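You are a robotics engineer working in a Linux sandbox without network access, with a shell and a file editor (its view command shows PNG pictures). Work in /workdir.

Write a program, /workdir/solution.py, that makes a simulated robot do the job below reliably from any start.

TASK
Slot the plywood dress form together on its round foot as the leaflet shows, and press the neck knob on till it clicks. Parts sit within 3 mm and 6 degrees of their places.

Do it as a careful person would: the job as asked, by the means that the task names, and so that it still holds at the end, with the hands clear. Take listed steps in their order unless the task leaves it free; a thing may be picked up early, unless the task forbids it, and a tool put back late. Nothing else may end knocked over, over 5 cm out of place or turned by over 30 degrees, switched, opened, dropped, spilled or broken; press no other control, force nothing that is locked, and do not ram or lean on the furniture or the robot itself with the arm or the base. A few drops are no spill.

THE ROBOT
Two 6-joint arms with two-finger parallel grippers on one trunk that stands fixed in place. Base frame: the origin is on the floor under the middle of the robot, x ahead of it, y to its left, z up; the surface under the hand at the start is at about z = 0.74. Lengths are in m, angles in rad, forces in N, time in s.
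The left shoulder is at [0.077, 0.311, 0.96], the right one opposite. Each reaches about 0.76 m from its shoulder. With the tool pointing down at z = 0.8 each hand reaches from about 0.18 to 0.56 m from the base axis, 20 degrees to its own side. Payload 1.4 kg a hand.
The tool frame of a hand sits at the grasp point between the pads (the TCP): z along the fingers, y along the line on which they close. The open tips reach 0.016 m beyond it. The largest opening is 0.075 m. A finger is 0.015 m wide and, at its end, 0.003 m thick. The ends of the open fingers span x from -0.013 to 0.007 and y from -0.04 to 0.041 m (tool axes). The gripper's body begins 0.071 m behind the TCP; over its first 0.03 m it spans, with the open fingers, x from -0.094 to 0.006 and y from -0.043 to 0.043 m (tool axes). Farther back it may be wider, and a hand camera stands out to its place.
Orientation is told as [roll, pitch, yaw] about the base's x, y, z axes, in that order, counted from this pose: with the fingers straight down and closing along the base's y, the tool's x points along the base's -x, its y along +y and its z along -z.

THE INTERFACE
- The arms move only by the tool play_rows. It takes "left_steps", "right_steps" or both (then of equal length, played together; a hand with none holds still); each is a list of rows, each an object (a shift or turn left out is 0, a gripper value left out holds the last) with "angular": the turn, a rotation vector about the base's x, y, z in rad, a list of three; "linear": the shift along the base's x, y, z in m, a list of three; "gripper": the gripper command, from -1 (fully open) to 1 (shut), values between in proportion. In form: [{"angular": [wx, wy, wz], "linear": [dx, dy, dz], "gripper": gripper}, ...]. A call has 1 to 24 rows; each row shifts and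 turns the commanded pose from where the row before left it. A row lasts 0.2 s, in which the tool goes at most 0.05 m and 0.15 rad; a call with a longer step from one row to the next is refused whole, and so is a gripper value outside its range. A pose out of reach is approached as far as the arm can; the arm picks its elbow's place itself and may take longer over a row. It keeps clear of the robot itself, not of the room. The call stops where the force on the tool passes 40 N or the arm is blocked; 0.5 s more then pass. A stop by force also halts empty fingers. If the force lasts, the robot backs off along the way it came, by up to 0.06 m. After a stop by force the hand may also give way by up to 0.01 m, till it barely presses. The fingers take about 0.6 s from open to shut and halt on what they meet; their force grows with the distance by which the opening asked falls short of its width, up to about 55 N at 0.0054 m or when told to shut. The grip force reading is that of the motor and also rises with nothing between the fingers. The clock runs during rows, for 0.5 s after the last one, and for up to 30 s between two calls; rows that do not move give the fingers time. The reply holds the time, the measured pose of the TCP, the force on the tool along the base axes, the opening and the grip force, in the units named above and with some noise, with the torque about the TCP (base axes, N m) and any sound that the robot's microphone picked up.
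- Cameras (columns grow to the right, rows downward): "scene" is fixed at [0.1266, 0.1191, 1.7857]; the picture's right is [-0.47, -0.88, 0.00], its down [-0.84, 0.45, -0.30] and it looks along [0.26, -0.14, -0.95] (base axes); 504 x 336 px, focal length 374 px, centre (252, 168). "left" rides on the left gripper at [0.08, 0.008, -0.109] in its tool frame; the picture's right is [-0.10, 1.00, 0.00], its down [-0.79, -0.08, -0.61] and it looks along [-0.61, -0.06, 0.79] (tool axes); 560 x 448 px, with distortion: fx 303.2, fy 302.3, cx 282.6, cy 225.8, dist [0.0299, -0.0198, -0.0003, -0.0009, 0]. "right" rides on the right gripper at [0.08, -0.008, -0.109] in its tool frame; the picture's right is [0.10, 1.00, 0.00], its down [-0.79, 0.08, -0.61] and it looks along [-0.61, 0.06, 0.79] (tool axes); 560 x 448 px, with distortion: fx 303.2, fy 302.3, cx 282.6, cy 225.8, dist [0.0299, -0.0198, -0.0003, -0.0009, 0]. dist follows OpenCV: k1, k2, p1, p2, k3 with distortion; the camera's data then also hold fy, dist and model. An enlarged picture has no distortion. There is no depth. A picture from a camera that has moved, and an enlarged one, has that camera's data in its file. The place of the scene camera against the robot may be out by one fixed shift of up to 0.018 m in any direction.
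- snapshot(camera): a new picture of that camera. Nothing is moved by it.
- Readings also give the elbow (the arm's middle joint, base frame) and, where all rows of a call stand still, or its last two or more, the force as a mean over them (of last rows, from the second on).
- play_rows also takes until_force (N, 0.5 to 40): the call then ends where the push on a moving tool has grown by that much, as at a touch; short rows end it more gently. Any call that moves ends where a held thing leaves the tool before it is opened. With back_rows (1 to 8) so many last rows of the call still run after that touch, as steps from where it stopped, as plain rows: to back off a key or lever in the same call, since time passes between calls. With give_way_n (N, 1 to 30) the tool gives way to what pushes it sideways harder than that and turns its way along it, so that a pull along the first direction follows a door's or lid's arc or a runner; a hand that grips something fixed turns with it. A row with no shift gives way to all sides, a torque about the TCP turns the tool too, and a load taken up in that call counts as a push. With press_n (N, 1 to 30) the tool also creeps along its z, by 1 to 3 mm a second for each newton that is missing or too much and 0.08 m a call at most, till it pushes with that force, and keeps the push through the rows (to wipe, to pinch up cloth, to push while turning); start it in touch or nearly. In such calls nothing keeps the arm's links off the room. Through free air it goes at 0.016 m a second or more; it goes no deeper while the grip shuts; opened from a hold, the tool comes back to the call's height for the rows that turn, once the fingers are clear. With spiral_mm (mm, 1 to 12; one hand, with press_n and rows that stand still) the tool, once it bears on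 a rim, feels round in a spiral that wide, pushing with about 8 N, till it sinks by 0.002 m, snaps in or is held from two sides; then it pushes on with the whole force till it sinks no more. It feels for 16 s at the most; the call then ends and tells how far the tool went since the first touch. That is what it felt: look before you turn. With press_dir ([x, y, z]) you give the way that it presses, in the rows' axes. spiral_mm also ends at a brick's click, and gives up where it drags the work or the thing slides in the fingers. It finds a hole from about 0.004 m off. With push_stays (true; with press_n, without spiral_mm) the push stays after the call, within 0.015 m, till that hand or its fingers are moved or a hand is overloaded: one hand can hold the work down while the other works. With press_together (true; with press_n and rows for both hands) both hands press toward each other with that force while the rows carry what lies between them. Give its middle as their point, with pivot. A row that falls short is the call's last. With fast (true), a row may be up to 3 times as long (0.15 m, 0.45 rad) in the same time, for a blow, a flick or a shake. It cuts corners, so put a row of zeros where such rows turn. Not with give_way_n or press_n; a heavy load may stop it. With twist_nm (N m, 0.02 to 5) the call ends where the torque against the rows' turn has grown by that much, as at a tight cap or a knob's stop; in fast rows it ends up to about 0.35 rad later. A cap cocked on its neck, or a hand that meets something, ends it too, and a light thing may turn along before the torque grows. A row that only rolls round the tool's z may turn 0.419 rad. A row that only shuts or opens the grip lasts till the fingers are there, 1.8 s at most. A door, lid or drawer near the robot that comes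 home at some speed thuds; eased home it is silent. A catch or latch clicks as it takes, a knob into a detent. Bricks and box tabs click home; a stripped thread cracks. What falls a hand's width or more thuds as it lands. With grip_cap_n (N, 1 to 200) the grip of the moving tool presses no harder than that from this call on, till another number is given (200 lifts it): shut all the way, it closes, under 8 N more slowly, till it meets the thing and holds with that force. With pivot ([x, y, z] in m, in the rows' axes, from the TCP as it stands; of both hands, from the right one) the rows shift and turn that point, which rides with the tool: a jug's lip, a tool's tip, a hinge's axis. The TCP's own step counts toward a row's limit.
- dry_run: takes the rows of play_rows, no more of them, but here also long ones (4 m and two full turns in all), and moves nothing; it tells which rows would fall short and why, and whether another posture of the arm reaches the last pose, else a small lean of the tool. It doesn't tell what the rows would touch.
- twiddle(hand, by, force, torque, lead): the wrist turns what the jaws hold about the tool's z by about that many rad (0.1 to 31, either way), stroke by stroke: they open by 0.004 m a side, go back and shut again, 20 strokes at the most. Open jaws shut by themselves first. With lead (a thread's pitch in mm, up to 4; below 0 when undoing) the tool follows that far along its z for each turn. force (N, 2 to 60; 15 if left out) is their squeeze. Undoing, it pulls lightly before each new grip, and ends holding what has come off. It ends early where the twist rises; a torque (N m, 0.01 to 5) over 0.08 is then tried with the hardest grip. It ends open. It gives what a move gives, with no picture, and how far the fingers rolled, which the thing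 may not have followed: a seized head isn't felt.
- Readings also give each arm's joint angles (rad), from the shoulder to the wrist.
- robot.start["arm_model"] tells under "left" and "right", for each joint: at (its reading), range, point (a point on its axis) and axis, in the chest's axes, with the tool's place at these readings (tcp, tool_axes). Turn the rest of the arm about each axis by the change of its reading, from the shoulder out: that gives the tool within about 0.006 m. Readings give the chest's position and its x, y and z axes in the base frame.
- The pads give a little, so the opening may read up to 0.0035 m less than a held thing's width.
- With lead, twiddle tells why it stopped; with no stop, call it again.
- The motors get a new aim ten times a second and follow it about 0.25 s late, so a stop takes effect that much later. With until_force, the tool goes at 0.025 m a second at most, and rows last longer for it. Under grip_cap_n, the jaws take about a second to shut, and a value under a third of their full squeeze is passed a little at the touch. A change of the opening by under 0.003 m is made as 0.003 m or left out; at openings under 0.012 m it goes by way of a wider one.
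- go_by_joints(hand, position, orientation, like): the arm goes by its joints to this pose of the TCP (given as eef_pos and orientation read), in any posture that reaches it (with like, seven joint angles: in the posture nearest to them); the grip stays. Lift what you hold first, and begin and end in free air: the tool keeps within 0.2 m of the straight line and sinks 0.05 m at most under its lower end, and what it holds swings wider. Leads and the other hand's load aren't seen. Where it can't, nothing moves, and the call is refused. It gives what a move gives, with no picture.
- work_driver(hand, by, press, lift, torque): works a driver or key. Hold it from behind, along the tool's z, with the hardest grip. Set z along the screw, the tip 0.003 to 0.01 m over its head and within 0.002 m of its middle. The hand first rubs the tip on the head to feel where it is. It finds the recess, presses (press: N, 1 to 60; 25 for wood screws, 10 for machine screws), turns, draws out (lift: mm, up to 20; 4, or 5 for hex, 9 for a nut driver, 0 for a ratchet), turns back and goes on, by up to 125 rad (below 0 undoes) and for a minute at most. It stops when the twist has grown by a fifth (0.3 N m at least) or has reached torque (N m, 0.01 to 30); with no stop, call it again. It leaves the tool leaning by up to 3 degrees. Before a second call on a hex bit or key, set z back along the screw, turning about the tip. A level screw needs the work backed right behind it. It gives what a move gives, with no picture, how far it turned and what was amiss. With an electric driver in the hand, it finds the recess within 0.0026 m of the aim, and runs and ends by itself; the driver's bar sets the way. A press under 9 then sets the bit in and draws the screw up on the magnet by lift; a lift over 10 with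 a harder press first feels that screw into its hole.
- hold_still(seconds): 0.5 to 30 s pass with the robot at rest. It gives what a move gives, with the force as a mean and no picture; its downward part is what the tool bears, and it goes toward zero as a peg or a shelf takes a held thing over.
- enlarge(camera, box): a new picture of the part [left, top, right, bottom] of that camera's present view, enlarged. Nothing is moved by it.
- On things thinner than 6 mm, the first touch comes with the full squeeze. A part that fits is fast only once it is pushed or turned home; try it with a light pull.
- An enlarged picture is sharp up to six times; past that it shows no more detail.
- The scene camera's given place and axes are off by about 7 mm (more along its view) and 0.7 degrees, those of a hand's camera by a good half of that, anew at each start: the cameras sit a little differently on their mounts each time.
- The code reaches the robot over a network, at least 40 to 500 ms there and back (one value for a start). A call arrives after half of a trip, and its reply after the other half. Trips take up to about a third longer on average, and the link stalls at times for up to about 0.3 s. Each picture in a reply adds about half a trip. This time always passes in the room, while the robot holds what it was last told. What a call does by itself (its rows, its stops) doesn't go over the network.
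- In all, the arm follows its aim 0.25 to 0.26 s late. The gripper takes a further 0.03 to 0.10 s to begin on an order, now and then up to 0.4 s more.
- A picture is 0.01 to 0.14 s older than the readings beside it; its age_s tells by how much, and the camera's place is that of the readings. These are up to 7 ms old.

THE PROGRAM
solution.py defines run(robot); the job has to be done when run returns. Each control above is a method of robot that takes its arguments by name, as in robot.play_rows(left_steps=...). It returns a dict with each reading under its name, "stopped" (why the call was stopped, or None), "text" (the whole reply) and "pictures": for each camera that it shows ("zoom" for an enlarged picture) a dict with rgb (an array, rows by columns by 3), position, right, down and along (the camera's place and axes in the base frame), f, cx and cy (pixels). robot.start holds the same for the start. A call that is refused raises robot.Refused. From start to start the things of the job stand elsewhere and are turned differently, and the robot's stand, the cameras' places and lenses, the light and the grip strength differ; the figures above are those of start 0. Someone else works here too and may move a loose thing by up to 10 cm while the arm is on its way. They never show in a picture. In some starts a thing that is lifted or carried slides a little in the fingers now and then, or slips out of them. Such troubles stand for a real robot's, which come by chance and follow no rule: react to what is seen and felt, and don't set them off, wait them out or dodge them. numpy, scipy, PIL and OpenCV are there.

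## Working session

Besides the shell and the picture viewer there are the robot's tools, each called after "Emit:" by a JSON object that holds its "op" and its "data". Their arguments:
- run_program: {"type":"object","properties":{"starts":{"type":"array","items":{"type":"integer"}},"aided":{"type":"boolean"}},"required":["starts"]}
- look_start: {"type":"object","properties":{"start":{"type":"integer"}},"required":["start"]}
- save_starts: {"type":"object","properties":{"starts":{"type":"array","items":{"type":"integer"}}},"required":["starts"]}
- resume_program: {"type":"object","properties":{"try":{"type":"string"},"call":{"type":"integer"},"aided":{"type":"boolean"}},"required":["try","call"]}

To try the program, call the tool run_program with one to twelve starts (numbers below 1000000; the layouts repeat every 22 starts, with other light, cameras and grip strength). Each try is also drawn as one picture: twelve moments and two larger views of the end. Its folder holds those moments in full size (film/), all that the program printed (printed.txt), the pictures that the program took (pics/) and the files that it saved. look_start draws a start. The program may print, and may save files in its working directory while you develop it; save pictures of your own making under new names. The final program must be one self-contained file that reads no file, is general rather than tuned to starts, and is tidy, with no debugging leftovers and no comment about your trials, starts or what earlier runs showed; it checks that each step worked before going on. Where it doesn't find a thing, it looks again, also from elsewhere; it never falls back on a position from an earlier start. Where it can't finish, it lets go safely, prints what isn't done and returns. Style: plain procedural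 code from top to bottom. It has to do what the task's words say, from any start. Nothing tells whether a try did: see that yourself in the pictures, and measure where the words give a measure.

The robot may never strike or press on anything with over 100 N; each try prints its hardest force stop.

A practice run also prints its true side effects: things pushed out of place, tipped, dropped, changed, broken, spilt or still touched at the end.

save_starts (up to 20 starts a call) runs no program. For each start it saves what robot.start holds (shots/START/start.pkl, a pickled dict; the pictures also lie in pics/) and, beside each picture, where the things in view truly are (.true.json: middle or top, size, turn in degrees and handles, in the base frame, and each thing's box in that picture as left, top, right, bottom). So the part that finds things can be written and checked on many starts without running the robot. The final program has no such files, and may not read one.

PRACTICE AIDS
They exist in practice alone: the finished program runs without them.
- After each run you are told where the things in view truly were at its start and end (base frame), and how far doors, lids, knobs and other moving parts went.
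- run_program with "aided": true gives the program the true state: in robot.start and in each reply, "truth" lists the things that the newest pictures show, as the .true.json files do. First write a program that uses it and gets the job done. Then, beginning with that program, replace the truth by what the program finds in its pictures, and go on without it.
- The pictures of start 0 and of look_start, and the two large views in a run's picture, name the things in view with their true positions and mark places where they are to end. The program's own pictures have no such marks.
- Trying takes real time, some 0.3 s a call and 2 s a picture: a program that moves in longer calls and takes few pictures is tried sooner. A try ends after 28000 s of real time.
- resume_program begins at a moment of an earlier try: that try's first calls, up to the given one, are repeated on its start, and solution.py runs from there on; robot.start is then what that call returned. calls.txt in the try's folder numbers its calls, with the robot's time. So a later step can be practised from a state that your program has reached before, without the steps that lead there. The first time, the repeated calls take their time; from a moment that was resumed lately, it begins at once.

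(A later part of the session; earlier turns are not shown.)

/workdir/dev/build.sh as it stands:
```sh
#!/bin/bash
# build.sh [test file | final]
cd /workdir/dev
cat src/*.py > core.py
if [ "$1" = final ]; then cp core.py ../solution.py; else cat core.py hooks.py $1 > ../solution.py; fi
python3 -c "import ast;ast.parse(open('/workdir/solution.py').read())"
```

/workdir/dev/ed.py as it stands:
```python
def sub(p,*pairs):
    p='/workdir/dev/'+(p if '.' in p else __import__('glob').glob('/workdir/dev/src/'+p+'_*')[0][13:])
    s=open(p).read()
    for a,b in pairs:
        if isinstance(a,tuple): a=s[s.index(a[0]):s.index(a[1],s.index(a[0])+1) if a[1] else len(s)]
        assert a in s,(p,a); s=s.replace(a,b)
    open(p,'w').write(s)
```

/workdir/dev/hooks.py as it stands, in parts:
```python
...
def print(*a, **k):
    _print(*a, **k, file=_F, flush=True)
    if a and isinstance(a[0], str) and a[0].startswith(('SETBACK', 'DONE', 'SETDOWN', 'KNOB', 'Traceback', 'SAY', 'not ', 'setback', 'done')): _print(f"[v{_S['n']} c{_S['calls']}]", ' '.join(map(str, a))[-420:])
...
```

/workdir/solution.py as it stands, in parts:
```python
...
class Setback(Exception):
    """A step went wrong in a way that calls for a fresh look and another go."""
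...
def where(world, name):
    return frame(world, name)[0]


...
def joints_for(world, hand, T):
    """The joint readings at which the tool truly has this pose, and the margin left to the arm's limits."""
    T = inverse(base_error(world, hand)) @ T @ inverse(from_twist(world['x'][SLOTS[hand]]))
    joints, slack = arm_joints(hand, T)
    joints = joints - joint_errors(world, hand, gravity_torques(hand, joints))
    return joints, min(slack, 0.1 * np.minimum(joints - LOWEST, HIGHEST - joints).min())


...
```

Emit:
{"op": "resume_program", "data": {"try": "060_start95002", "call": 65}}

```text
start 95002: the program ran to its end; ended at 133 s after 0 calls; force stops 0; side effects: none; picture: runs/064_start95002/film.png
truly, at the start (base frame, m): weighted round foot middle [0.461, 0.086, 0.751], turned 167.0 degrees; short skirt panel middle [0.456, 0.322, 0.799], turned -89.0 degrees; tall skirt panel middle [0.611, 0.323, 0.811], turned -89.0 degrees; wide bodice panel middle [0.536, 0.373, 0.792], turned -89.0 degrees; narrow bodice panel middle [0.537, 0.271, 0.78], turned -89.0 degrees; large hoop middle [0.61, -0.165, 0.758], turned -90.0 degrees; middle hoop middle [0.47, -0.217, 0.758], turned -90.0 degrees; small hoop middle [0.5, -0.09, 0.758], turned -90.0 degrees; neck knob middle [0.441, 0.007, 0.753], turned 156.0 degrees; cardboard base middle [0.516, -0.401, 0.745], turned 75.0 degrees; dress panel board middle [0.516, 0.322, 0.75], turned -89.0 degrees; dress hoop board middle [0.54, -0.155, 0.748], turned -90.0 degrees
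truly, at the end (base frame, m): weighted round foot middle [0.461, 0.086, 0.751], turned 167.0 degrees; short skirt panel middle [0.456, 0.322, 0.799], turned -89.0 degrees; tall skirt panel middle [0.611, 0.323, 0.811], turned -89.0 degrees; wide bodice panel middle [0.536, 0.373, 0.792], turned -89.0 degrees; narrow bodice panel middle [0.537, 0.271, 0.78], turned -89.0 degrees; large hoop middle [0.61, -0.165, 0.758], turned -90.0 degrees; middle hoop middle [0.47, -0.217, 0.758], turned -90.0 degrees; small hoop middle [0.5, -0.09, 0.758], turned -90.0 degrees; neck knob middle [0.441, 0.007, 0.753], turned 156.0 degrees; dress hoop board middle [0.54, -0.155, 0.748], turned -90.0 degrees; dress panel board middle [0.516, 0.322, 0.75], turned -89.0 degrees; dress form leaflet middle [0.801, 0.077, 0.873], turned -91.0 degrees; cardboard base middle [0.516, -0.401, 0.745], turned 75.0 degrees
None
right_eef_pos: [0.4441, -0.0023, 0.7899]
right_orientation: [0.044, -0.344, -1.337]
right_contact_force: [-1.2, -1.1, 0.4]
right_wrist_torque: [0.02, 0.01, 0.02]
right_opening: 0.0479
right_finger_force: 0.1
right_joint angles: [0.693, 1.047, 0.0, 0.995, 1.216, 1.899, 2.042]
right_elbow: [0.251, -0.1409, 1.0921]
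right joints allow a turn about the tool's z of: [0.0, -0.873]
```

Emit:
{"op": "resume_program", "data": {"try": "060_start95002", "call": 67}}

```text
start 95002: the program ran to its end; ended at 139 s after 0 calls; force stops 0; side effects: none; picture: runs/065_start95002/film.png
truly, at the start (base frame, m): weighted round foot middle [0.461, 0.086, 0.751], turned 167.0 degrees; short skirt panel middle [0.456, 0.322, 0.799], turned -89.0 degrees; tall skirt panel middle [0.611, 0.323, 0.811], turned -89.0 degrees; wide bodice panel middle [0.536, 0.373, 0.792], turned -89.0 degrees; narrow bodice panel middle [0.537, 0.271, 0.78], turned -89.0 degrees; large hoop middle [0.61, -0.165, 0.758], turned -90.0 degrees; middle hoop middle [0.47, -0.217, 0.758], turned -90.0 degrees; small hoop middle [0.5, -0.09, 0.758], turned -90.0 degrees; neck knob middle [0.441, 0.007, 0.753], turned 156.0 degrees; cardboard base middle [0.516, -0.401, 0.745], turned 75.0 degrees; dress panel board middle [0.516, 0.322, 0.75], turned -89.0 degrees; dress hoop board middle [0.54, -0.155, 0.748], turned -90.0 degrees
truly, at the end (base frame, m): weighted round foot middle [0.461, 0.086, 0.751], turned 167.0 degrees; short skirt panel middle [0.456, 0.322, 0.799], turned -89.0 degrees; tall skirt panel middle [0.611, 0.323, 0.811], turned -89.0 degrees; wide bodice panel middle [0.536, 0.373, 0.792], turned -89.0 degrees; narrow bodice panel middle [0.537, 0.271, 0.78], turned -89.0 degrees; large hoop middle [0.61, -0.165, 0.758], turned -90.0 degrees; middle hoop middle [0.47, -0.217, 0.758], turned -90.0 degrees; small hoop middle [0.5, -0.09, 0.758], turned -90.0 degrees; neck knob middle [0.441, 0.007, 0.753], turned 156.0 degrees; dress hoop board middle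 [0.54, -0.155, 0.748], turned -90.0 degrees; dress panel board middle [0.516, 0.322, 0.75], turned -89.0 degrees; dress form leaflet middle [0.801, 0.077, 0.873], turned -91.0 degrees; cardboard base middle [0.516, -0.401, 0.745], turned 75.0 degrees
None
right_eef_pos: [0.4488, -0.0241, 0.7835]
right_orientation: [0.066, -0.47, -1.328]
right_contact_force: [0.4, -0.1, 0.5]
right_wrist_torque: [0.02, 0.01, 0.03]
right_opening: 0.0479
right_finger_force: 0.1
right_joint angles: [0.695, 1.051, 0.0, 1.03, 1.215, 2.021, 2.042]
right_elbow: [0.251, -0.1399, 1.0911]
right joints allow a turn about the tool's z of: [0.0, -0.873]
```

```bash
cd /workdir/dev; ./build.sh final; cmp ../solution.py final_060.py && echo restored; sync; cat src/c_arm.py
```

```text
restored
# ---------------------------------------------------------------- arms and grippers

HANDS = {'left': 1, 'right': -1}
DOWN = np.diag([-1.0, 1, -1])
FLANGE = np.array([[0, 0, 1.0], [0, 1, 0], [-1, 0, 0]])
LOWEST = np.array([-2.583, -1.536, 0.035, -1.536, 0.035, -2.059])
HIGHEST = np.array([3.019, 2.059, 3.054, 1.536, 3.107, 2.059])
STRAIGHT = np.array([0, 0, np.pi / 2, 0, np.pi / 2, 0])
MASSES = np.array([0, 0, 1.15, 0.75, 0.6, 0, 0.75])
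YIELD = np.array([0, 0.0006, 0.0008, 0.006, 0.01, 0])
STIFFNESS = np.array([80, 80, 80, 10, 10, 10])
WIDEST = 0.075
PAD = np.array([1.5, 0, 6.5]) * MM
# Cross-sections of a finger in the tool's frame: z, far x, near x, inner and outer y from the pad.
FINGER = np.array([(12.5, -4.8, 7.1, 0, 2.6), (-13.8, -28, 7.1, 1, 7.2), (-45, -61, 7.4, 2.5, 20),
                   (-58, -94, 7.5, 3, 25), (-70, -94, 7.5, 4, 25)])
PALM = np.array([(x, y, z) for x in (-94, 7) for y in (-45, 45) for z in (-70, -105)]) * MM
# The camera, its stalk, the housing and the wrist as balls: x, y, z, radius.
BALLS = np.array([(88, 0, -120, 30), (40, 0, -135, 22), (-44, 0, -115, 42), (-44, 0, -170, 85)]) * MM


def shoulder(hand):
    return np.array([0.06, 0.3 * HANDS[hand], 0.96])


def tool_axes(heading, pitch):
    """Fingers that lean forward from straight down by the pitch and close across the heading."""
    return turn(Z, heading) @ turn(Y, -pitch) @ DOWN


def arm_chain(hand, joints):
    """A point and the axis of each joint, and the tool's pose."""
    side = HANDS[hand]
    links = ((shoulder(hand), -side * Z), ((0.02, 0, 0), Y), ((0, 0, 0.264), Y), ((0.245, 0, 0.06), Y),
             ((0.074, 0, 0), side * Z), ((0, 0, 0), -side * X))
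    R, point, points, axes = np.eye(3), np.zeros(3), [], []
    for (offset, axis), angle in zip(links, joints - STRAIGHT):
        point = point + R @ offset
        points.append(point)
        axes.append(R @ axis)
        R = R @ spin(axis * angle)
    return np.array(points), np.array(axes), pose(R @ FLANGE, point + R @ [0.1663, 0, -0.044])


def arm_joints(hand, T):
    """The joint angles for a tool pose, and how far it lies inside the arm's reach."""
    side = HANDS[hand]
    wrist = apply(T, [-0.044, 0, -0.1663]) - shoulder(hand)
    swing = np.arctan2(wrist[1], wrist[0])
    R = spin(-swing * Z) @ T[:3, :3] @ FLANGE.T
    pitch, yaw = np.arctan2(-R[2, 0], R[0, 0]), np.arcsin(np.clip(R[1, 0], -1, 1))
    rest = (spin(pitch * Y) @ spin(yaw * Z)).T @ R
    out, up = np.hypot(*wrist[:2]) - 0.02 - 0.074 * np.cos(pitch), wrist[2] + 0.074 * np.sin(pitch)
    upper, fore = 0.264, np.hypot(0.245, 0.06)
    bend = np.arccos(np.clip((out ** 2 + up ** 2 - upper ** 2 - fore ** 2) / (2 * upper * fore), -1, 1))
    lift = np.arctan2(out, up) - np.arctan2(fore * np.sin(bend), upper + fore * np.cos(bend))
    elbow = bend + np.arctan2(0.06, 0.245)
    joints = STRAIGHT + [-side * swing, lift, elbow - np.pi / 2, pitch - lift - elbow + np.pi / 2, side * yaw,
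                         -side * np.arctan2(rest[2, 1], rest[1, 1])]
    return joints, upper + fore - np.hypot(out, up)


def gravity_torques(hand, joints):
    points, axes, T = arm_chain(hand, joints)
    arms = np.r_[points, [apply(T, [-0.03, 0, -0.1])]] - points[:, None]
    torques = arms[..., 0] * axes[:, None, 1] - arms[..., 1] * axes[:, None, 0]
    return 9.81 * np.triu(torques * MASSES, 1).sum(1)


def pressing(hand, joints):
    """The change of the joints' aims that makes the pads press straight down with one newton more."""
    points, axes, T = arm_chain(hand, joints)
    return (np.cross(Z, apply(T, PAD) - points) * axes).sum(1) * (1 / STIFFNESS + YIELD)


def finger_corners(sections, side, opening):
    return np.array([(x, side * (y + opening / 2 / MM), z) for z, far, near, inner, outer in sections
                     for x in (far, near) for y in (inner, outer)]) * MM


def finger_edges(opening):
    """Samples of the edges that outline the fingers in the hand's own camera."""
    lines = (((7.1, 0.3, 12.5), (7.1, 2.5, 12.5), 3), ((7.1, 2.5, 12.5), (7, 7.2, -13.8), 16),
             ((7, 7.2, -13.8), (7.5, 24.2, -55.7), 24), ((-4.8, -0.6, 11.7), (-50.8, 2.2, -39.2), 24))
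    rows = []
    for side in (1, -1):
        for a, b, count in lines:
            a, b = ((np.array(end) * MM + Y * opening / 2) * [1, side, 1] for end in (a, b))
            rows += [np.r_[a + (b - a) * t, unit(b - a)] for t in np.linspace(0, 1, count + 4)[2:-2]]
    return np.array(rows)


def gripper_hulls(opening):
    corners = [finger_corners(FINGER[k:end], side, opening) for side in (1, -1) for k, end in ((0, 2), (1, 3), (2, 5))]
    return [ConvexHull(points).equations for points in corners + [PALM]]


def gripper_balls(opening):
    """Balls that cover the hand: x, y, z, radius."""
    sections = np.array([np.interp(np.arange(-12.5, 70, 3.3), -FINGER[:, 0], column) for column in FINGER.T]).T
    spans = np.concatenate([finger_corners(sections, side, opening) for side in (1, -1)]).reshape(-1, 2, 2, 3)
    fingers = np.concatenate([np.linspace(far, near, min(int((near - far)[0, 0] / 0.0035) + 2, 9)).reshape(-1, 3)
                              for far, near in spans])
    palm = [(x, y, -78, 8) for x in np.linspace(-86, -1, 9) for y in np.linspace(-37, 37, 8)]
    return np.r_[np.c_[fingers, 0.15 * np.maximum(-0.04 - fingers[:, 0], 0)], np.array(palm) * MM, BALLS]
```

```bash
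cd /workdir/dev; grep -n "def joints_for" -A22 src/d_world.py; grep -n "def ease" -A22 src/*.py | cut -d- -f3- ; sed -n 200,260p src/f_motion.py; grep -h "setback" /workdir/runs/05[1456]*/printed.txt /workdir/runs/060*/printed.txt /workdir/runs/04[5-9]*/printed.txt | sed 's/^\[.*\] //' | sort | uniq -c | sort -rn
```

```text
161:def joints_for(world, hand, T):
162-    """The joint readings at which the tool truly has this pose, and the margin left to the arm's limits."""
163-    T = inverse(base_error(world, hand)) @ T @ inverse(from_twist(world['x'][SLOTS[hand]]))
164-    joints, slack = arm_joints(hand, T)
165-    joints = joints - joint_errors(world, hand, gravity_torques(hand, joints))
166-    return joints, min(slack, 0.1 * np.minimum(joints - LOWEST, HIGHEST - joints).min())
167-
168-
src/h_grips.py:122:def ease(world, hand, around, balls, T, lift):
    """From 0 to 1, how well a hand can be at this pose and on the way straight up from it."""
    margin = min(joints_for(world, hand, shifted(T, Z * height))[1] for height in (0, lift))
    if margin < 0.004:
        return 0
    gap = min(clearance(around, balls, shifted(T, Z * height)) for height in (0.005, 0.015, 0.03, lift))
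    reach, room = np.tanh(margin / 0.02), np.tanh(max(gap, 0) / 0.004)
    return 0.8 * min(reach, room) + 0.2 * reach * room


def trust(world, hand, name, tool):
    """From 0 to 1: the less, the oftener a grip like this one has missed the part."""
    offsets = [apart(tool, T) for *who, T in world['misses'] if who == [hand, name]]
    return 0.35 ** sum(distance < 35 and angle < 14 for distance, angle in offsets)


def ways_to_hold(world, name, poses, choice, balls, lift, hands=HANDS):
    """For each hand and grip, the easiest way of holding the part at one of these poses: its ease and the tool's pose.

    The fingers must pass between the blocks under a hoop.
    """
    ways = {}
    on_blocks = name in HOOPS and name not in world['last_seen'] and abs(poses[0][2, 3] - TABLE - 0.017) < 0.005
    way.append(shifted(way[-1], unit((world['told'][other] - way[-1])[:3, 3]) * 0.015 * (sweep > 0)))
    own = [row_between(A, B) for A, B in zip(way, way[1:])]
    sinking = [{'linear': [0, 0, step]} for step in [0.012] + [-(sweep + 0.015) / 4] * 4 if sweep]
    rows = {hand + '_steps': own + [{}] * len(sinking), other + '_steps': [{}] * len(own) + sinking}
    return 'would meet' in world['robot'].dry_run(**rows)['text']


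def free_way(world, hand, goal, sweep=0):
    for legs in islice(clear_ways(world, hand, goal), 3 if sweep else 8):
        if not arms_meet(world, hand, legs, sweep):
            return tool_poses(world, hand, [joints for leg in legs for joints in leg[2::2]])
    return None


def travel(world, hand, goal):
    way = free_way(world, hand, goal)
    if way is None:
        raise Setback(f'the {hand} hand has no free way')
    move(world, hand, follow(way, 0.035))
    settle(world, hand, goal, 4)


def go_home(world, hands=HANDS):
    """Take the empty hands out of the way, the higher one first."""
    for hand in sorted(hands, key=lambda hand: -world['told'][hand][2, 3]):
        if not held_by(world, hand) and apart(where(world, hand), home(hand))[0] > 15:
            travel(world, hand, home(hand))


def face_spot(world, hand, spot, distance, elevation, headings, sweep=0):
    """Bring a hand's camera to look at a spot, as nearly from this elevation and one of these headings as it can."""
    around, balls = surroundings(world, hand, sweep=sweep), hand_balls(world, hand)
    options = [(min(abs(wrapped(heading - wish)) for wish in headings) / 25 + abs(up - elevation) / 20 + farther / 0.04,
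                heading, up, distance + farther)
               for heading in range(-110, 111, 10) for up in range(10, 71, 10) for farther in (0, 0.04, 0.1, 0.18)]
    if world['reply'][hand + '_opening'] < WIDEST - 0.003 and not held_by(world, hand):
        set_fingers(world, hand, WIDEST)
    for _, heading, up, away in sorted(options):
        axes = tool_axes(heading, 67 - up)
        T = pose(axes, spot - away * turn(Z, heading) @ turn(Y, up) @ X - axes @ world['mount'][hand][:3, 3])
        if joints_for(world, hand, T)[1] > 0.012 and clearance(around, balls, T) > 0.025:
            way = free_way(world, hand, T, sweep)
            if way:
                return move(world, hand, follow(way, 0.035))
    raise Setback(f'the {hand} camera cannot be brought to look')


def azimuth(hand, spot):
    return heading_of(spot - shoulder(hand))


     17 setback: the large hoop cannot be found
      7 setback: the knob is not where it was
      4 setback: the tall skirt would not go into its seat
      4 setback: the right hand was held up
      3 setback: the large hoop slipped out of the fingers
      2 setback: there is no way to take the knob
      2 setback: the middle hoop slipped out of the fingers
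      1 setback: the tall skirt slipped out of the fingers
      1 setback: the short skirt slipped out of the fingers
      1 setback: the left hand has no free way
      1 setback: the large hoop is not where it was
      1 setback: the knob slipped out of the fingers
      1 setback: the foot cannot be found
```

```bash
cd /workdir/dev; export PYTHONPATH=$PYTHONPATH:/workdir/dev; python3 - <<'E'
from ed import sub
sub('i',("""            if np.linalg.norm((goal - where(world, hand))[:2, 3]) < 0.004:
                break
""","""            if joints_for(world, hand, goal)[1] < -0.002:
                raise Setback(f'the {name} lies so that the {hand} hand cannot follow it')
            if np.linalg.norm((goal - where(world, hand))[:2, 3]) < 0.004:
                break
"""))
E
awk 'length>120' src/*.py; ./build.sh final; diff final_060.py ../solution.py; rm -rf src_066; cp -r src src_066; cp ../solution.py final_066.py; sync
```

```text
1615a1616,1617
>             if joints_for(world, hand, goal)[1] < -0.002:
>                 raise Setback(f'the {name} lies so that the {hand} hand cannot follow it')
```

Emit:
{"op": "run_program", "data": {"starts": [95012,95013,95014,95015,95016,95017,95018,95019,95020,95021,95024,95025]}}

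```text
start 95012: the program ran to its end; ended at 966 s after 508 calls; force stops 0; side effects: none; picture: runs/066_start95012/film.png
truly, at the start (base frame, m): weighted round foot middle [0.47, 0.014, 0.751], turned 9.0 degrees; short skirt panel middle [0.454, 0.27, 0.799], turned -92.0 degrees; tall skirt panel middle [0.609, 0.263, 0.811], turned -92.0 degrees; wide bodice panel middle [0.536, 0.316, 0.792], turned -92.0 degrees; narrow bodice panel middle [0.532, 0.215, 0.78], turned -92.0 degrees; large hoop middle [0.61, -0.215, 0.758], turned -90.0 degrees; middle hoop middle [0.47, -0.267, 0.758], turned -90.0 degrees; small hoop middle [0.5, -0.14, 0.758], turned -90.0 degrees; neck knob middle [0.405, -0.114, 0.761], turned 19.0 degrees; dress panel board middle [0.514, 0.267, 0.75], turned -92.0 degrees; cardboard base middle [0.621, -0.436, 0.745], turned 95.0 degrees
truly, at the end (base frame, m): weighted round foot middle [0.47, 0.014, 0.751], turned 9.0 degrees; short skirt panel middle [0.47, 0.014, 0.801], turned -81.0 degrees; tall skirt panel middle [0.471, 0.014, 0.813], turned -171.0 degrees; wide bodice panel middle [0.47, 0.014, 0.896], turned -81.0 degrees; narrow bodice panel middle [0.474, 0.014, 0.908], turned -172.0 degrees; large hoop middle [0.471, 0.014, 0.78], turned -70.0 degrees; middle hoop middle [0.47, 0.014, 0.806], turned -27.0 degrees; small hoop middle [0.47, 0.014, 0.83], turned -38.0 degrees; neck knob middle [0.47, 0.014, 0.941], turned 53.0 degrees; dress panel board middle [0.514, 0.267, 0.75], turned -92.0 degrees; cardboard base middle [0.621, -0.436, 0.745], turned 95.0 degrees; dress hoop board middle [0.54, -0.205, 0.748], turned -90.0 degrees
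done: the knob has clicked

start 95013: the program ran to its end; ended at 1053 s after 553 calls; force stops 0; side effects: none; picture: runs/066_start95013/film.png
truly, at the start (base frame, m): weighted round foot middle [0.522, 0.036, 0.751], turned -94.0 degrees; short skirt panel middle [0.471, 0.279, 0.799], turned -91.0 degrees; tall skirt panel middle [0.626, 0.277, 0.811], turned -91.0 degrees; wide bodice panel middle [0.552, 0.328, 0.792], turned -91.0 degrees; narrow bodice panel middle [0.55, 0.226, 0.78], turned -91.0 degrees; large hoop middle [0.61, -0.215, 0.758], turned -90.0 degrees; middle hoop middle [0.47, -0.267, 0.758], turned -90.0 degrees; small hoop middle [0.5, -0.14, 0.758], turned -90.0 degrees; neck knob middle [0.52, -0.081, 0.761], turned -91.0 degrees; cardboard base middle [0.566, -0.461, 0.745], turned 90.0 degrees; dress panel board middle [0.531, 0.278, 0.75], turned -91.0 degrees; dress hoop board middle [0.54, -0.205, 0.748], turned -90.0 degrees
truly, at the end (base frame, m): weighted round foot middle [0.522, 0.035, 0.751], turned -83.0 degrees; short skirt panel middle [0.523, 0.034, 0.801], turned -84.0 degrees; tall skirt panel middle [0.523, 0.035, 0.813], turned -174.0 degrees; wide bodice panel middle [0.523, 0.034, 0.896], turned -84.0 degrees; narrow bodice panel middle [0.526, 0.035, 0.908], turned -173.0 degrees; large hoop middle [0.522, 0.035, 0.78], turned -21.0 degrees; middle hoop middle [0.523, 0.034, 0.806], turned -31.0 degrees; small hoop middle [0.523, 0.035, 0.83], turned -35.0 degrees; neck knob middle [0.523, 0.034, 0.941], turned -56.0 degrees; cardboard base middle [0.566, -0.461, 0.745], turned 90.0 degrees; dress panel board middle [0.53, 0.278, 0.75], turned -91.0 degrees; dress hoop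 board middle [0.54, -0.205, 0.748], turned -90.0 degrees
setback: the knob is not where it was
done: the knob has clicked

start 95014: the program ran to its end; ended at 903 s after 512 calls; force stops 0; side effects: none; picture: runs/066_start95014/film.png
truly, at the start (base frame, m): weighted round foot middle [0.576, 0.028, 0.751], turned -31.0 degrees; short skirt panel middle [0.469, 0.255, 0.799], turned -90.0 degrees; tall skirt panel middle [0.624, 0.256, 0.811], turned -90.0 degrees; wide bodice panel middle [0.548, 0.305, 0.792], turned -90.0 degrees; narrow bodice panel middle [0.549, 0.204, 0.78], turned -90.0 degrees; large hoop middle [0.61, -0.215, 0.758], turned -90.0 degrees; middle hoop middle [0.47, -0.267, 0.758], turned -90.0 degrees; small hoop middle [0.5, -0.14, 0.758], turned -90.0 degrees; neck knob middle [0.411, -0.115, 0.761], turned -156.0 degrees; cardboard base middle [0.54, -0.424, 0.745], turned 94.0 degrees; dress panel board middle [0.529, 0.255, 0.75], turned -90.0 degrees; dress hoop board middle [0.54, -0.205, 0.748], turned -90.0 degrees
truly, at the end (base frame, m): weighted round foot middle [0.58, 0.028, 0.751], turned -74.0 degrees; short skirt panel middle [0.579, 0.028, 0.801], turned -163.0 degrees; tall skirt panel middle [0.58, 0.028, 0.813], turned -73.0 degrees; wide bodice panel middle [0.58, 0.028, 0.896], turned -163.0 degrees; narrow bodice panel middle [0.579, 0.031, 0.908], turned -74.0 degrees; large hoop middle [0.58, 0.028, 0.78], turned -36.0 degrees; middle hoop middle [0.579, 0.028, 0.806], turned -25.0 degrees; small hoop middle [0.58, 0.028, 0.83], turned -106.0 degrees; neck knob middle [0.58, 0.028, 0.941], turned -79.0 degrees; cardboard base middle [0.54, -0.424, 0.745], turned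 94.0 degrees; dress panel board middle [0.528, 0.255, 0.75], turned -90.0 degrees; dress hoop board middle [0.54, -0.205, 0.748], turned -90.0 degrees
done: the knob has clicked

start 95015: the program ran to its end; ended at 1017 s after 503 calls; force stops 0; side effects: none; picture: runs/066_start95015/film.png
truly, at the start (base frame, m): weighted round foot middle [0.586, 0.057, 0.751], turned 4.0 degrees; short skirt panel middle [0.445, 0.296, 0.799], turned -90.0 degrees; tall skirt panel middle [0.6, 0.295, 0.811], turned -90.0 degrees; wide bodice panel middle [0.526, 0.345, 0.792], turned -90.0 degrees; narrow bodice panel middle [0.525, 0.244, 0.78], turned -90.0 degrees; large hoop middle [0.61, -0.215, 0.758], turned -90.0 degrees; middle hoop middle [0.47, -0.267, 0.758], turned -90.0 degrees; small hoop middle [0.5, -0.14, 0.758], turned -90.0 degrees; neck knob middle [0.386, -0.134, 0.757], turned 8.0 degrees; cardboard base middle [0.562, -0.449, 0.745], turned 102.0 degrees; dress panel board middle [0.505, 0.295, 0.75], turned -90.0 degrees; dress hoop board middle [0.54, -0.205, 0.748], turned -90.0 degrees
truly, at the end (base frame, m): weighted round foot middle [0.586, 0.055, 0.751], turned 15.0 degrees; short skirt panel middle [0.586, 0.056, 0.801], turned -75.0 degrees; tall skirt panel middle [0.586, 0.056, 0.813], turned -165.0 degrees; wide bodice panel middle [0.586, 0.056, 0.896], turned -73.0 degrees; narrow bodice panel middle [0.59, 0.056, 0.908], turned -164.0 degrees; large hoop middle [0.587, 0.056, 0.78], turned -48.0 degrees; middle hoop middle [0.586, 0.056, 0.806], turned -38.0 degrees; small hoop middle [0.586, 0.055, 0.83], turned -108.0 degrees; neck knob middle [0.586, 0.055, 0.941], turned 130.0 degrees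; dress panel board middle [0.505, 0.295, 0.75], turned -90.0 degrees; cardboard base middle [0.562, -0.449, 0.745], turned 102.0 degrees; dress hoop board middle [0.54, -0.205, 0.748], turned -90.0 degrees
done: the knob has clicked

start 95016: the program ran to its end; ended at 825 s after 532 calls; force stops 0; side effects: none; picture: runs/066_start95016/film.png
truly, at the start (base frame, m): weighted round foot middle [0.527, 0.034, 0.751], turned 111.0 degrees; short skirt panel middle [0.461, 0.29, 0.799], turned -97.0 degrees; tall skirt panel middle [0.615, 0.272, 0.811], turned -97.0 degrees; wide bodice panel middle [0.546, 0.33, 0.792], turned -97.0 degrees; narrow bodice panel middle [0.534, 0.229, 0.78], turned -97.0 degrees; large hoop middle [0.61, -0.215, 0.758], turned -90.0 degrees; middle hoop middle [0.47, -0.267, 0.758], turned -90.0 degrees; small hoop middle [0.5, -0.14, 0.758], turned -90.0 degrees; neck knob middle [0.407, -0.038, 0.753], turned -33.0 degrees; dress hoop board middle [0.54, -0.205, 0.748], turned -90.0 degrees; dress panel board middle [0.52, 0.283, 0.75], turned -97.0 degrees
truly, at the end (base frame, m): weighted round foot middle [0.528, 0.035, 0.751], turned 110.0 degrees; short skirt panel middle [0.528, 0.035, 0.801], turned -160.0 degrees; tall skirt panel middle [0.528, 0.034, 0.813], turned -70.0 degrees; wide bodice panel middle [0.528, 0.035, 0.896], turned -160.0 degrees; narrow bodice panel middle [0.526, 0.038, 0.908], turned -70.0 degrees; large hoop middle [0.528, 0.034, 0.78], turned -42.0 degrees; middle hoop middle [0.528, 0.034, 0.806], turned -112.0 degrees; small hoop middle [0.528, 0.035, 0.83], turned -38.0 degrees; neck knob middle [0.528, 0.035, 0.941], turned -77.0 degrees; dress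 panel board middle [0.52, 0.283, 0.75], turned -97.0 degrees; cardboard base middle [0.616, -0.435, 0.745], turned 106.0 degrees; dress hoop board middle [0.54, -0.205, 0.748], turned -90.0 degrees
done: the knob has clicked

start 95017: the program ran to its end; ended at 904 s after 573 calls; force stops 0; side effects: none; picture: runs/066_start95017/film.png
truly, at the start (base frame, m): weighted round foot middle [0.583, 0.029, 0.751], turned -174.0 degrees; short skirt panel middle [0.449, 0.27, 0.799], turned -91.0 degrees; tall skirt panel middle [0.604, 0.267, 0.811], turned -91.0 degrees; wide bodice panel middle [0.53, 0.318, 0.792], turned -91.0 degrees; narrow bodice panel middle [0.528, 0.217, 0.78], turned -91.0 degrees; large hoop middle [0.618, -0.218, 0.758], turned -91.0 degrees; middle hoop middle [0.477, -0.268, 0.758], turned -91.0 degrees; small hoop middle [0.509, -0.142, 0.758], turned -91.0 degrees; neck knob middle [0.396, -0.119, 0.757], turned -169.0 degrees; cardboard base middle [0.557, -0.443, 0.745], turned 100.0 degrees; dress panel board middle [0.509, 0.269, 0.75], turned -91.0 degrees; dress hoop board middle [0.548, -0.207, 0.748], turned -91.0 degrees
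truly, at the end (base frame, m): weighted round foot middle [0.585, 0.028, 0.751], turned -164.0 degrees; short skirt panel middle [0.585, 0.029, 0.801], turned -74.0 degrees; tall skirt panel middle [0.585, 0.029, 0.813], turned -164.0 degrees; wide bodice panel middle [0.585, 0.029, 0.896], turned -74.0 degrees; narrow bodice panel middle [0.589, 0.03, 0.908], turned -164.0 degrees; large hoop middle [0.584, 0.028, 0.78], turned -52.0 degrees; middle hoop middle [0.585, 0.028, 0.806], turned 10.0 degrees; small hoop middle [0.585, 0.029, 0.83], turned -47.0 degrees; neck knob middle [0.585, 0.029, 0.941], turned -41.0 degrees; dress panel board middle [0.509, 0.269, 0.75], turned -91.0 degrees; cardboard base middle [0.557, -0.443, 0.745], turned 100.0 degrees; dress hoop board middle [0.548, -0.207, 0.748], turned -91.0 degrees
setback: the tall skirt would not go into its seat
done: the knob has clicked

start 95018: the program ran to its end; ended at 760 s after 446 calls; force stops 0; side effects: none; picture: runs/066_start95018/film.png
truly, at the start (base frame, m): weighted round foot middle [0.468, 0.033, 0.751], turned 66.0 degrees; short skirt panel middle [0.46, 0.295, 0.799], turned -95.0 degrees; tall skirt panel middle [0.615, 0.282, 0.811], turned -95.0 degrees; wide bodice panel middle [0.544, 0.338, 0.792], turned -95.0 degrees; narrow bodice panel middle [0.536, 0.237, 0.78], turned -95.0 degrees; large hoop middle [0.615, -0.211, 0.758], turned -91.0 degrees; middle hoop middle [0.474, -0.261, 0.758], turned -91.0 degrees; small hoop middle [0.505, -0.134, 0.758], turned -91.0 degrees; neck knob middle [0.547, -0.323, 0.761], turned -170.0 degrees; dress hoop board middle [0.545, -0.2, 0.748], turned -91.0 degrees; dress panel board middle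 [0.52, 0.29, 0.75], turned -95.0 degrees; cardboard base middle [0.566, -0.428, 0.745], turned 91.0 degrees
truly, at the end (base frame, m): weighted round foot middle [0.468, 0.032, 0.751], turned 84.0 degrees; short skirt panel middle [0.468, 0.032, 0.801], turned -96.0 degrees; tall skirt panel middle [0.468, 0.032, 0.813], turned 174.0 degrees; wide bodice panel middle [0.468, 0.032, 0.896], turned -95.0 degrees; narrow bodice panel middle [0.472, 0.031, 0.908], turned 174.0 degrees; large hoop middle [0.469, 0.033, 0.78], turned -73.0 degrees; middle hoop middle [0.468, 0.031, 0.806], turned 26.0 degrees; small hoop middle [0.469, 0.032, 0.83], turned -43.0 degrees; neck knob middle [0.468, 0.032, 0.941], turned -153.0 degrees; cardboard base middle [0.566, -0.428, 0.745], turned 91.0 degrees; dress panel board middle [0.52, 0.29, 0.75], turned -95.0 degrees; dress hoop board middle [0.545, -0.2, 0.748], turned -91.0 degrees
done: the knob has clicked

start 95019: the program ran to its end; ended at 772 s after 465 calls; force stops 0; side effects: none; picture: runs/066_start95019/film.png
truly, at the start (base frame, m): weighted round foot middle [0.498, 0.057, 0.751], turned 1.0 degrees; short skirt panel middle [0.47, 0.282, 0.799], turned -93.0 degrees; tall skirt panel middle [0.625, 0.272, 0.811], turned -93.0 degrees; wide bodice panel middle [0.553, 0.327, 0.792], turned -93.0 degrees; narrow bodice panel middle [0.547, 0.225, 0.78], turned -93.0 degrees; large hoop middle [0.6, -0.213, 0.758], turned -91.0 degrees; middle hoop middle [0.459, -0.264, 0.758], turned -91.0 degrees; small hoop middle [0.491, -0.137, 0.758], turned -91.0 degrees; neck knob middle [0.564, -0.042, 0.753], turned 168.0 degrees; dress hoop board middle [0.53, -0.202, 0.748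], turned -91.0 degrees; dress panel board middle [0.53, 0.278, 0.75], turned -93.0 degrees
truly, at the end (base frame, m): weighted round foot middle [0.498, 0.057, 0.751], turned 1.0 degrees; short skirt panel middle [0.498, 0.056, 0.801], turned -89.0 degrees; tall skirt panel middle [0.499, 0.056, 0.813], turned -179.0 degrees; wide bodice panel middle [0.499, 0.056, 0.896], turned -89.0 degrees; narrow bodice panel middle [0.502, 0.056, 0.908], turned -179.0 degrees; large hoop middle [0.499, 0.056, 0.78], turned -71.0 degrees; middle hoop middle [0.498, 0.057, 0.806], turned -62.0 degrees; small hoop middle [0.498, 0.057, 0.83], turned -37.0 degrees; neck knob middle [0.499, 0.056, 0.941], turned 111.0 degrees; cardboard base middle [0.507, -0.443, 0.745], turned 97.0 degrees; dress panel board middle [0.53, 0.278, 0.75], turned -93.0 degrees; dress hoop board middle [0.53, -0.202, 0.748], turned -91.0 degrees
done: the knob has clicked

start 95020: the program ran to its end; ended at 806 s after 491 calls; force stops 0; side effects: none; picture: runs/066_start95020/film.png
truly, at the start (base frame, m): weighted round foot middle [0.538, 0.026, 0.751], turned -83.0 degrees; short skirt panel middle [0.438, 0.265, 0.799], turned -81.0 degrees; tall skirt panel middle [0.591, 0.29, 0.811], turned -81.0 degrees; wide bodice panel middle [0.508, 0.327, 0.792], turned -81.0 degrees; narrow bodice panel middle [0.525, 0.227, 0.78], turned -81.0 degrees; large hoop middle [0.618, -0.216, 0.758], turned -91.0 degrees; middle hoop middle [0.478, -0.267, 0.758], turned -91.0 degrees; small hoop middle [0.509, -0.14, 0.758], turned -91.0 degrees; neck knob middle [0.465, -0.198, 0.761], turned -95.0 degrees; cardboard base middle [0.496, -0.439, 0.745], turned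 89.0 degrees; dress panel board middle [0.497, 0.275, 0.75], turned -81.0 degrees
truly, at the end (base frame, m): weighted round foot middle [0.538, 0.026, 0.751], turned -83.0 degrees; short skirt panel middle [0.538, 0.027, 0.801], turned -83.0 degrees; tall skirt panel middle [0.538, 0.026, 0.813], turned -173.0 degrees; wide bodice panel middle [0.538, 0.027, 0.896], turned -83.0 degrees; narrow bodice panel middle [0.542, 0.028, 0.908], turned -173.0 degrees; large hoop middle [0.538, 0.027, 0.78], turned -117.0 degrees; middle hoop middle [0.539, 0.026, 0.806], turned -42.0 degrees; small hoop middle [0.538, 0.027, 0.83], turned -51.0 degrees; neck knob middle [0.538, 0.027, 0.942], turned -103.0 degrees; cardboard base middle [0.496, -0.439, 0.745], turned 89.0 degrees; dress panel board middle [0.496, 0.275, 0.75], turned -81.0 degrees; dress hoop board middle [0.548, -0.206, 0.748], turned -91.0 degrees
done: the knob has clicked

start 95021: the program ran to its end; ended at 840 s after 494 calls; force stops 0; side effects: none; picture: runs/066_start95021/film.png
truly, at the start (base frame, m): weighted round foot middle [0.466, 0.088, 0.751], turned 70.0 degrees; short skirt panel middle [0.474, 0.344, 0.799], turned -101.0 degrees; tall skirt panel middle [0.626, 0.313, 0.811], turned -101.0 degrees; wide bodice panel middle [0.562, 0.377, 0.792], turned -101.0 degrees; narrow bodice panel middle [0.542, 0.278, 0.78], turned -101.0 degrees; large hoop middle [0.61, -0.165, 0.758], turned -90.0 degrees; middle hoop middle [0.47, -0.217, 0.758], turned -90.0 degrees; small hoop middle [0.5, -0.09, 0.758], turned -90.0 degrees; neck knob middle [0.444, -0.017, 0.757], turned 72.0 degrees; dress panel board middle [0.533, 0.332, 0.75], turned -101.0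 degrees; cardboard base middle [0.578, -0.387, 0.745], turned 81.0 degrees; dress hoop board middle [0.54, -0.155, 0.748], turned -90.0 degrees
truly, at the end (base frame, m): weighted round foot middle [0.466, 0.088, 0.751], turned 89.0 degrees; short skirt panel middle [0.467, 0.088, 0.801], turned -91.0 degrees; tall skirt panel middle [0.467, 0.088, 0.813], turned 179.0 degrees; wide bodice panel middle [0.467, 0.089, 0.896], turned -91.0 degrees; narrow bodice panel middle [0.471, 0.088, 0.908], turned 179.0 degrees; large hoop middle [0.466, 0.089, 0.78], turned -73.0 degrees; middle hoop middle [0.467, 0.089, 0.806], turned 36.0 degrees; small hoop middle [0.466, 0.089, 0.83], turned -44.0 degrees; neck knob middle [0.467, 0.088, 0.941], turned 37.0 degrees; dress panel board middle [0.532, 0.332, 0.75], turned -102.0 degrees; cardboard base middle [0.578, -0.387, 0.745], turned 81.0 degrees; dress hoop board middle [0.54, -0.155, 0.748], turned -90.0 degrees
done: the knob has clicked

start 95024: the program ran to its end; ended at 864 s after 522 calls; force stops 0; side effects: none; picture: runs/066_start95024/film.png
truly, at the start (base frame, m): weighted round foot middle [0.461, 0.086, 0.751], turned 167.0 degrees; short skirt panel middle [0.456, 0.322, 0.799], turned -89.0 degrees; tall skirt panel middle [0.611, 0.323, 0.811], turned -89.0 degrees; wide bodice panel middle [0.536, 0.373, 0.792], turned -89.0 degrees; narrow bodice panel middle [0.537, 0.271, 0.78], turned -89.0 degrees; large hoop middle [0.61, -0.165, 0.758], turned -90.0 degrees; middle hoop middle [0.47, -0.217, 0.758], turned -90.0 degrees; small hoop middle [0.5, -0.09, 0.758], turned -90.0 degrees; neck knob middle [0.441, 0.007, 0.753], turned 156.0 degrees; dress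 hoop board middle [0.54, -0.155, 0.748], turned -90.0 degrees; cardboard base middle [0.516, -0.401, 0.745], turned 75.0 degrees; dress panel board middle [0.516, 0.322, 0.75], turned -89.0 degrees
truly, at the end (base frame, m): weighted round foot middle [0.462, 0.085, 0.751], turned 177.0 degrees; short skirt panel middle [0.462, 0.084, 0.801], turned -93.0 degrees; tall skirt panel middle [0.462, 0.084, 0.813], turned 177.0 degrees; wide bodice panel middle [0.462, 0.084, 0.896], turned -92.0 degrees; narrow bodice panel middle [0.465, 0.084, 0.908], turned 178.0 degrees; large hoop middle [0.462, 0.085, 0.78], turned -65.0 degrees; middle hoop middle [0.461, 0.084, 0.806], turned -57.0 degrees; small hoop middle [0.462, 0.085, 0.83], turned -35.0 degrees; neck knob middle [0.462, 0.084, 0.941], turned 49.0 degrees; cardboard base middle [0.516, -0.401, 0.745], turned 75.0 degrees; dress panel board middle [0.516, 0.322, 0.75], turned -90.0 degrees; dress hoop board middle [0.54, -0.155, 0.748], turned -90.0 degrees
done: the knob has clicked

start 95025: the program ran to its end; ended at 888 s after 466 calls; force stops 0; side effects: none; picture: runs/066_start95025/film.png
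truly, at the start (base frame, m): weighted round foot middle [0.487, 0.07, 0.751], turned 27.0 degrees; short skirt panel middle [0.449, 0.313, 0.799], turned -73.0 degrees; tall skirt panel middle [0.597, 0.358, 0.811], turned -73.0 degrees; wide bodice panel middle [0.511, 0.384, 0.792], turned -73.0 degrees; narrow bodice panel middle [0.54, 0.287, 0.78], turned -73.0 degrees; large hoop middle [0.622, -0.167, 0.758], turned -90.0 degrees; middle hoop middle [0.482, -0.219, 0.758], turned -90.0 degrees; small hoop middle [0.512, -0.092, 0.758], turned -90.0 degrees; neck knob middle [0.363, -0.184, 0.753], turned 105.0 degrees; cardboard base middle [0.539, -0.407, 0.745], turned 100.0 degrees; dress panel board middle [0.506, 0.331, 0.75], turned -73.0 degrees; dress hoop board middle [0.552, -0.157, 0.748], turned -90.0 degrees
truly, at the end (base frame, m): weighted round foot middle [0.488, 0.071, 0.751], turned 25.0 degrees; short skirt panel middle [0.488, 0.071, 0.801], turned -155.0 degrees; tall skirt panel middle [0.488, 0.071, 0.813], turned -64.0 degrees; wide bodice panel middle [0.488, 0.071, 0.896], turned -154.0 degrees; narrow bodice panel middle [0.487, 0.074, 0.908], turned -64.0 degrees; large hoop middle [0.488, 0.072, 0.78], turned -32.0 degrees; middle hoop middle [0.488, 0.07, 0.806], turned -112.0 degrees; small hoop middle [0.488, 0.071, 0.83], turned -22.0 degrees; neck knob middle [0.488, 0.071, 0.941], turned 153.0 degrees; dress panel board middle [0.506, 0.331, 0.75], turned -73.0 degrees; cardboard base middle [0.539, -0.407, 0.745], turned 100.0 degrees; dress hoop board middle [0.552, -0.157, 0.748], turned -90.0 degrees
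done: the knob has clicked
```

View /workdir/runs/066_start95017/film.png

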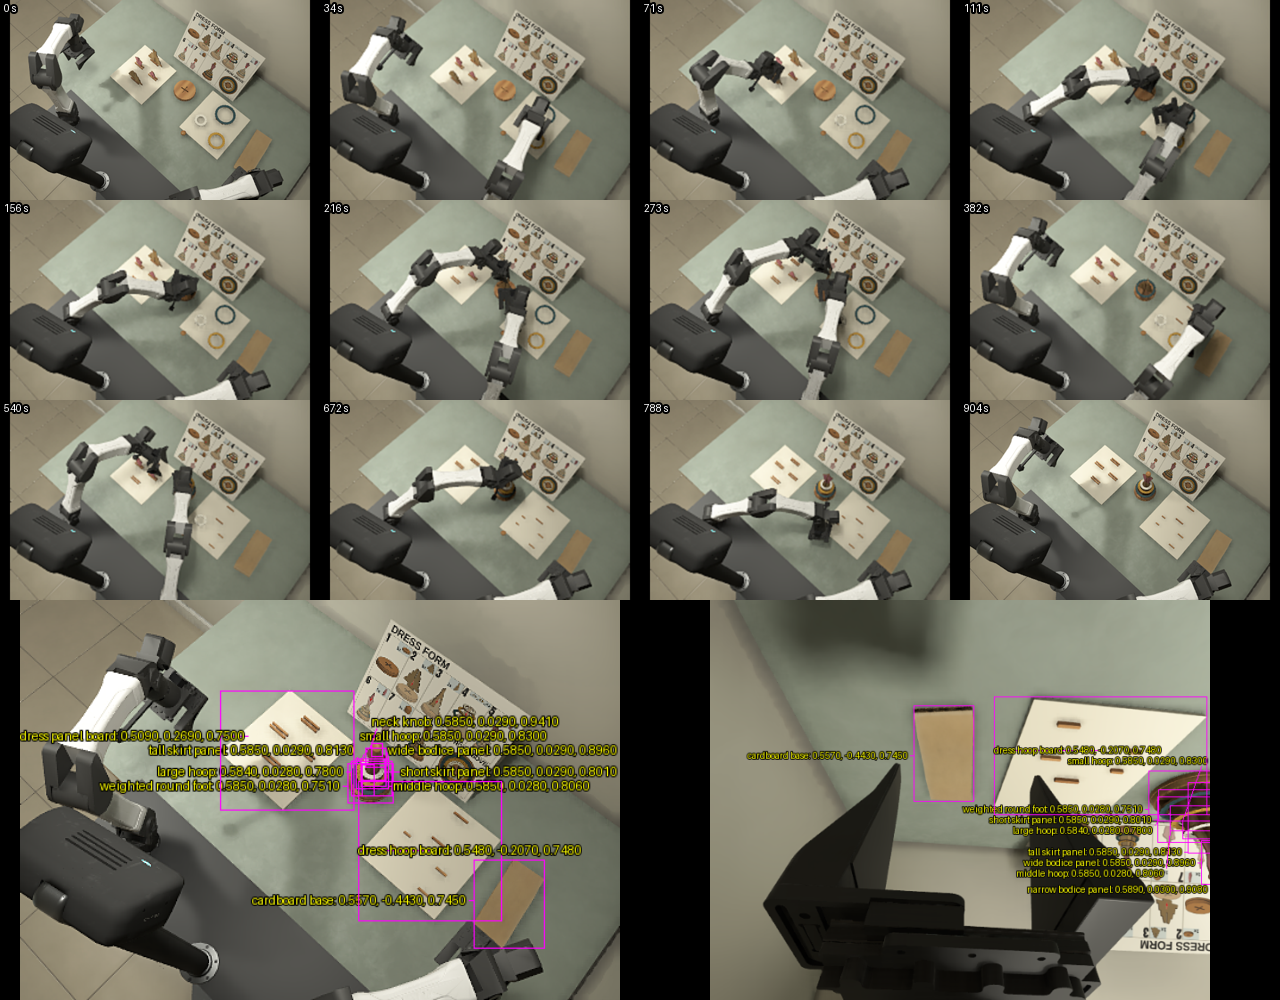

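```bash
cd /workdir; cmp solution.py runs/066_start95025/solution.py && echo same; sed -n 1,30p solution.py; grep -n -E "open\(|pickle|truth|imwrite|np\.load|__main__" solution.py; grep -c "print(" solution.py; awk 'length>120' solution.py | wc -l; sync
```

```text
same
"""Slot the plywood dress form together on its foot and press the neck knob on.

Every part is known by its outline. One Kalman filter holds the poses of the parts together with the
errors of both arms and cameras; each picture is matched against the outlines and fed into it.
One hand carries a part while the camera of the other watches the joint.
Poses are 4 x 4 matrices in metres; outlines, spreads and angles are written in mm and degrees.
"""
from itertools import islice, product

import cv2
import numpy as np
from scipy.spatial import ConvexHull
from scipy.spatial.transform import Rotation

MM = 0.001
X, Y, Z = np.eye(3)
RANDOM = np.random.default_rng(0)


class Setback(Exception):
    """A step went wrong in a way that calls for a fresh look and another go."""


# ---------------------------------------------------------------- geometry

def unit(v):
    return v / np.maximum(np.linalg.norm(v, axis=-1, keepdims=True), 1e-12)


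def spin(vector):
4
0
```

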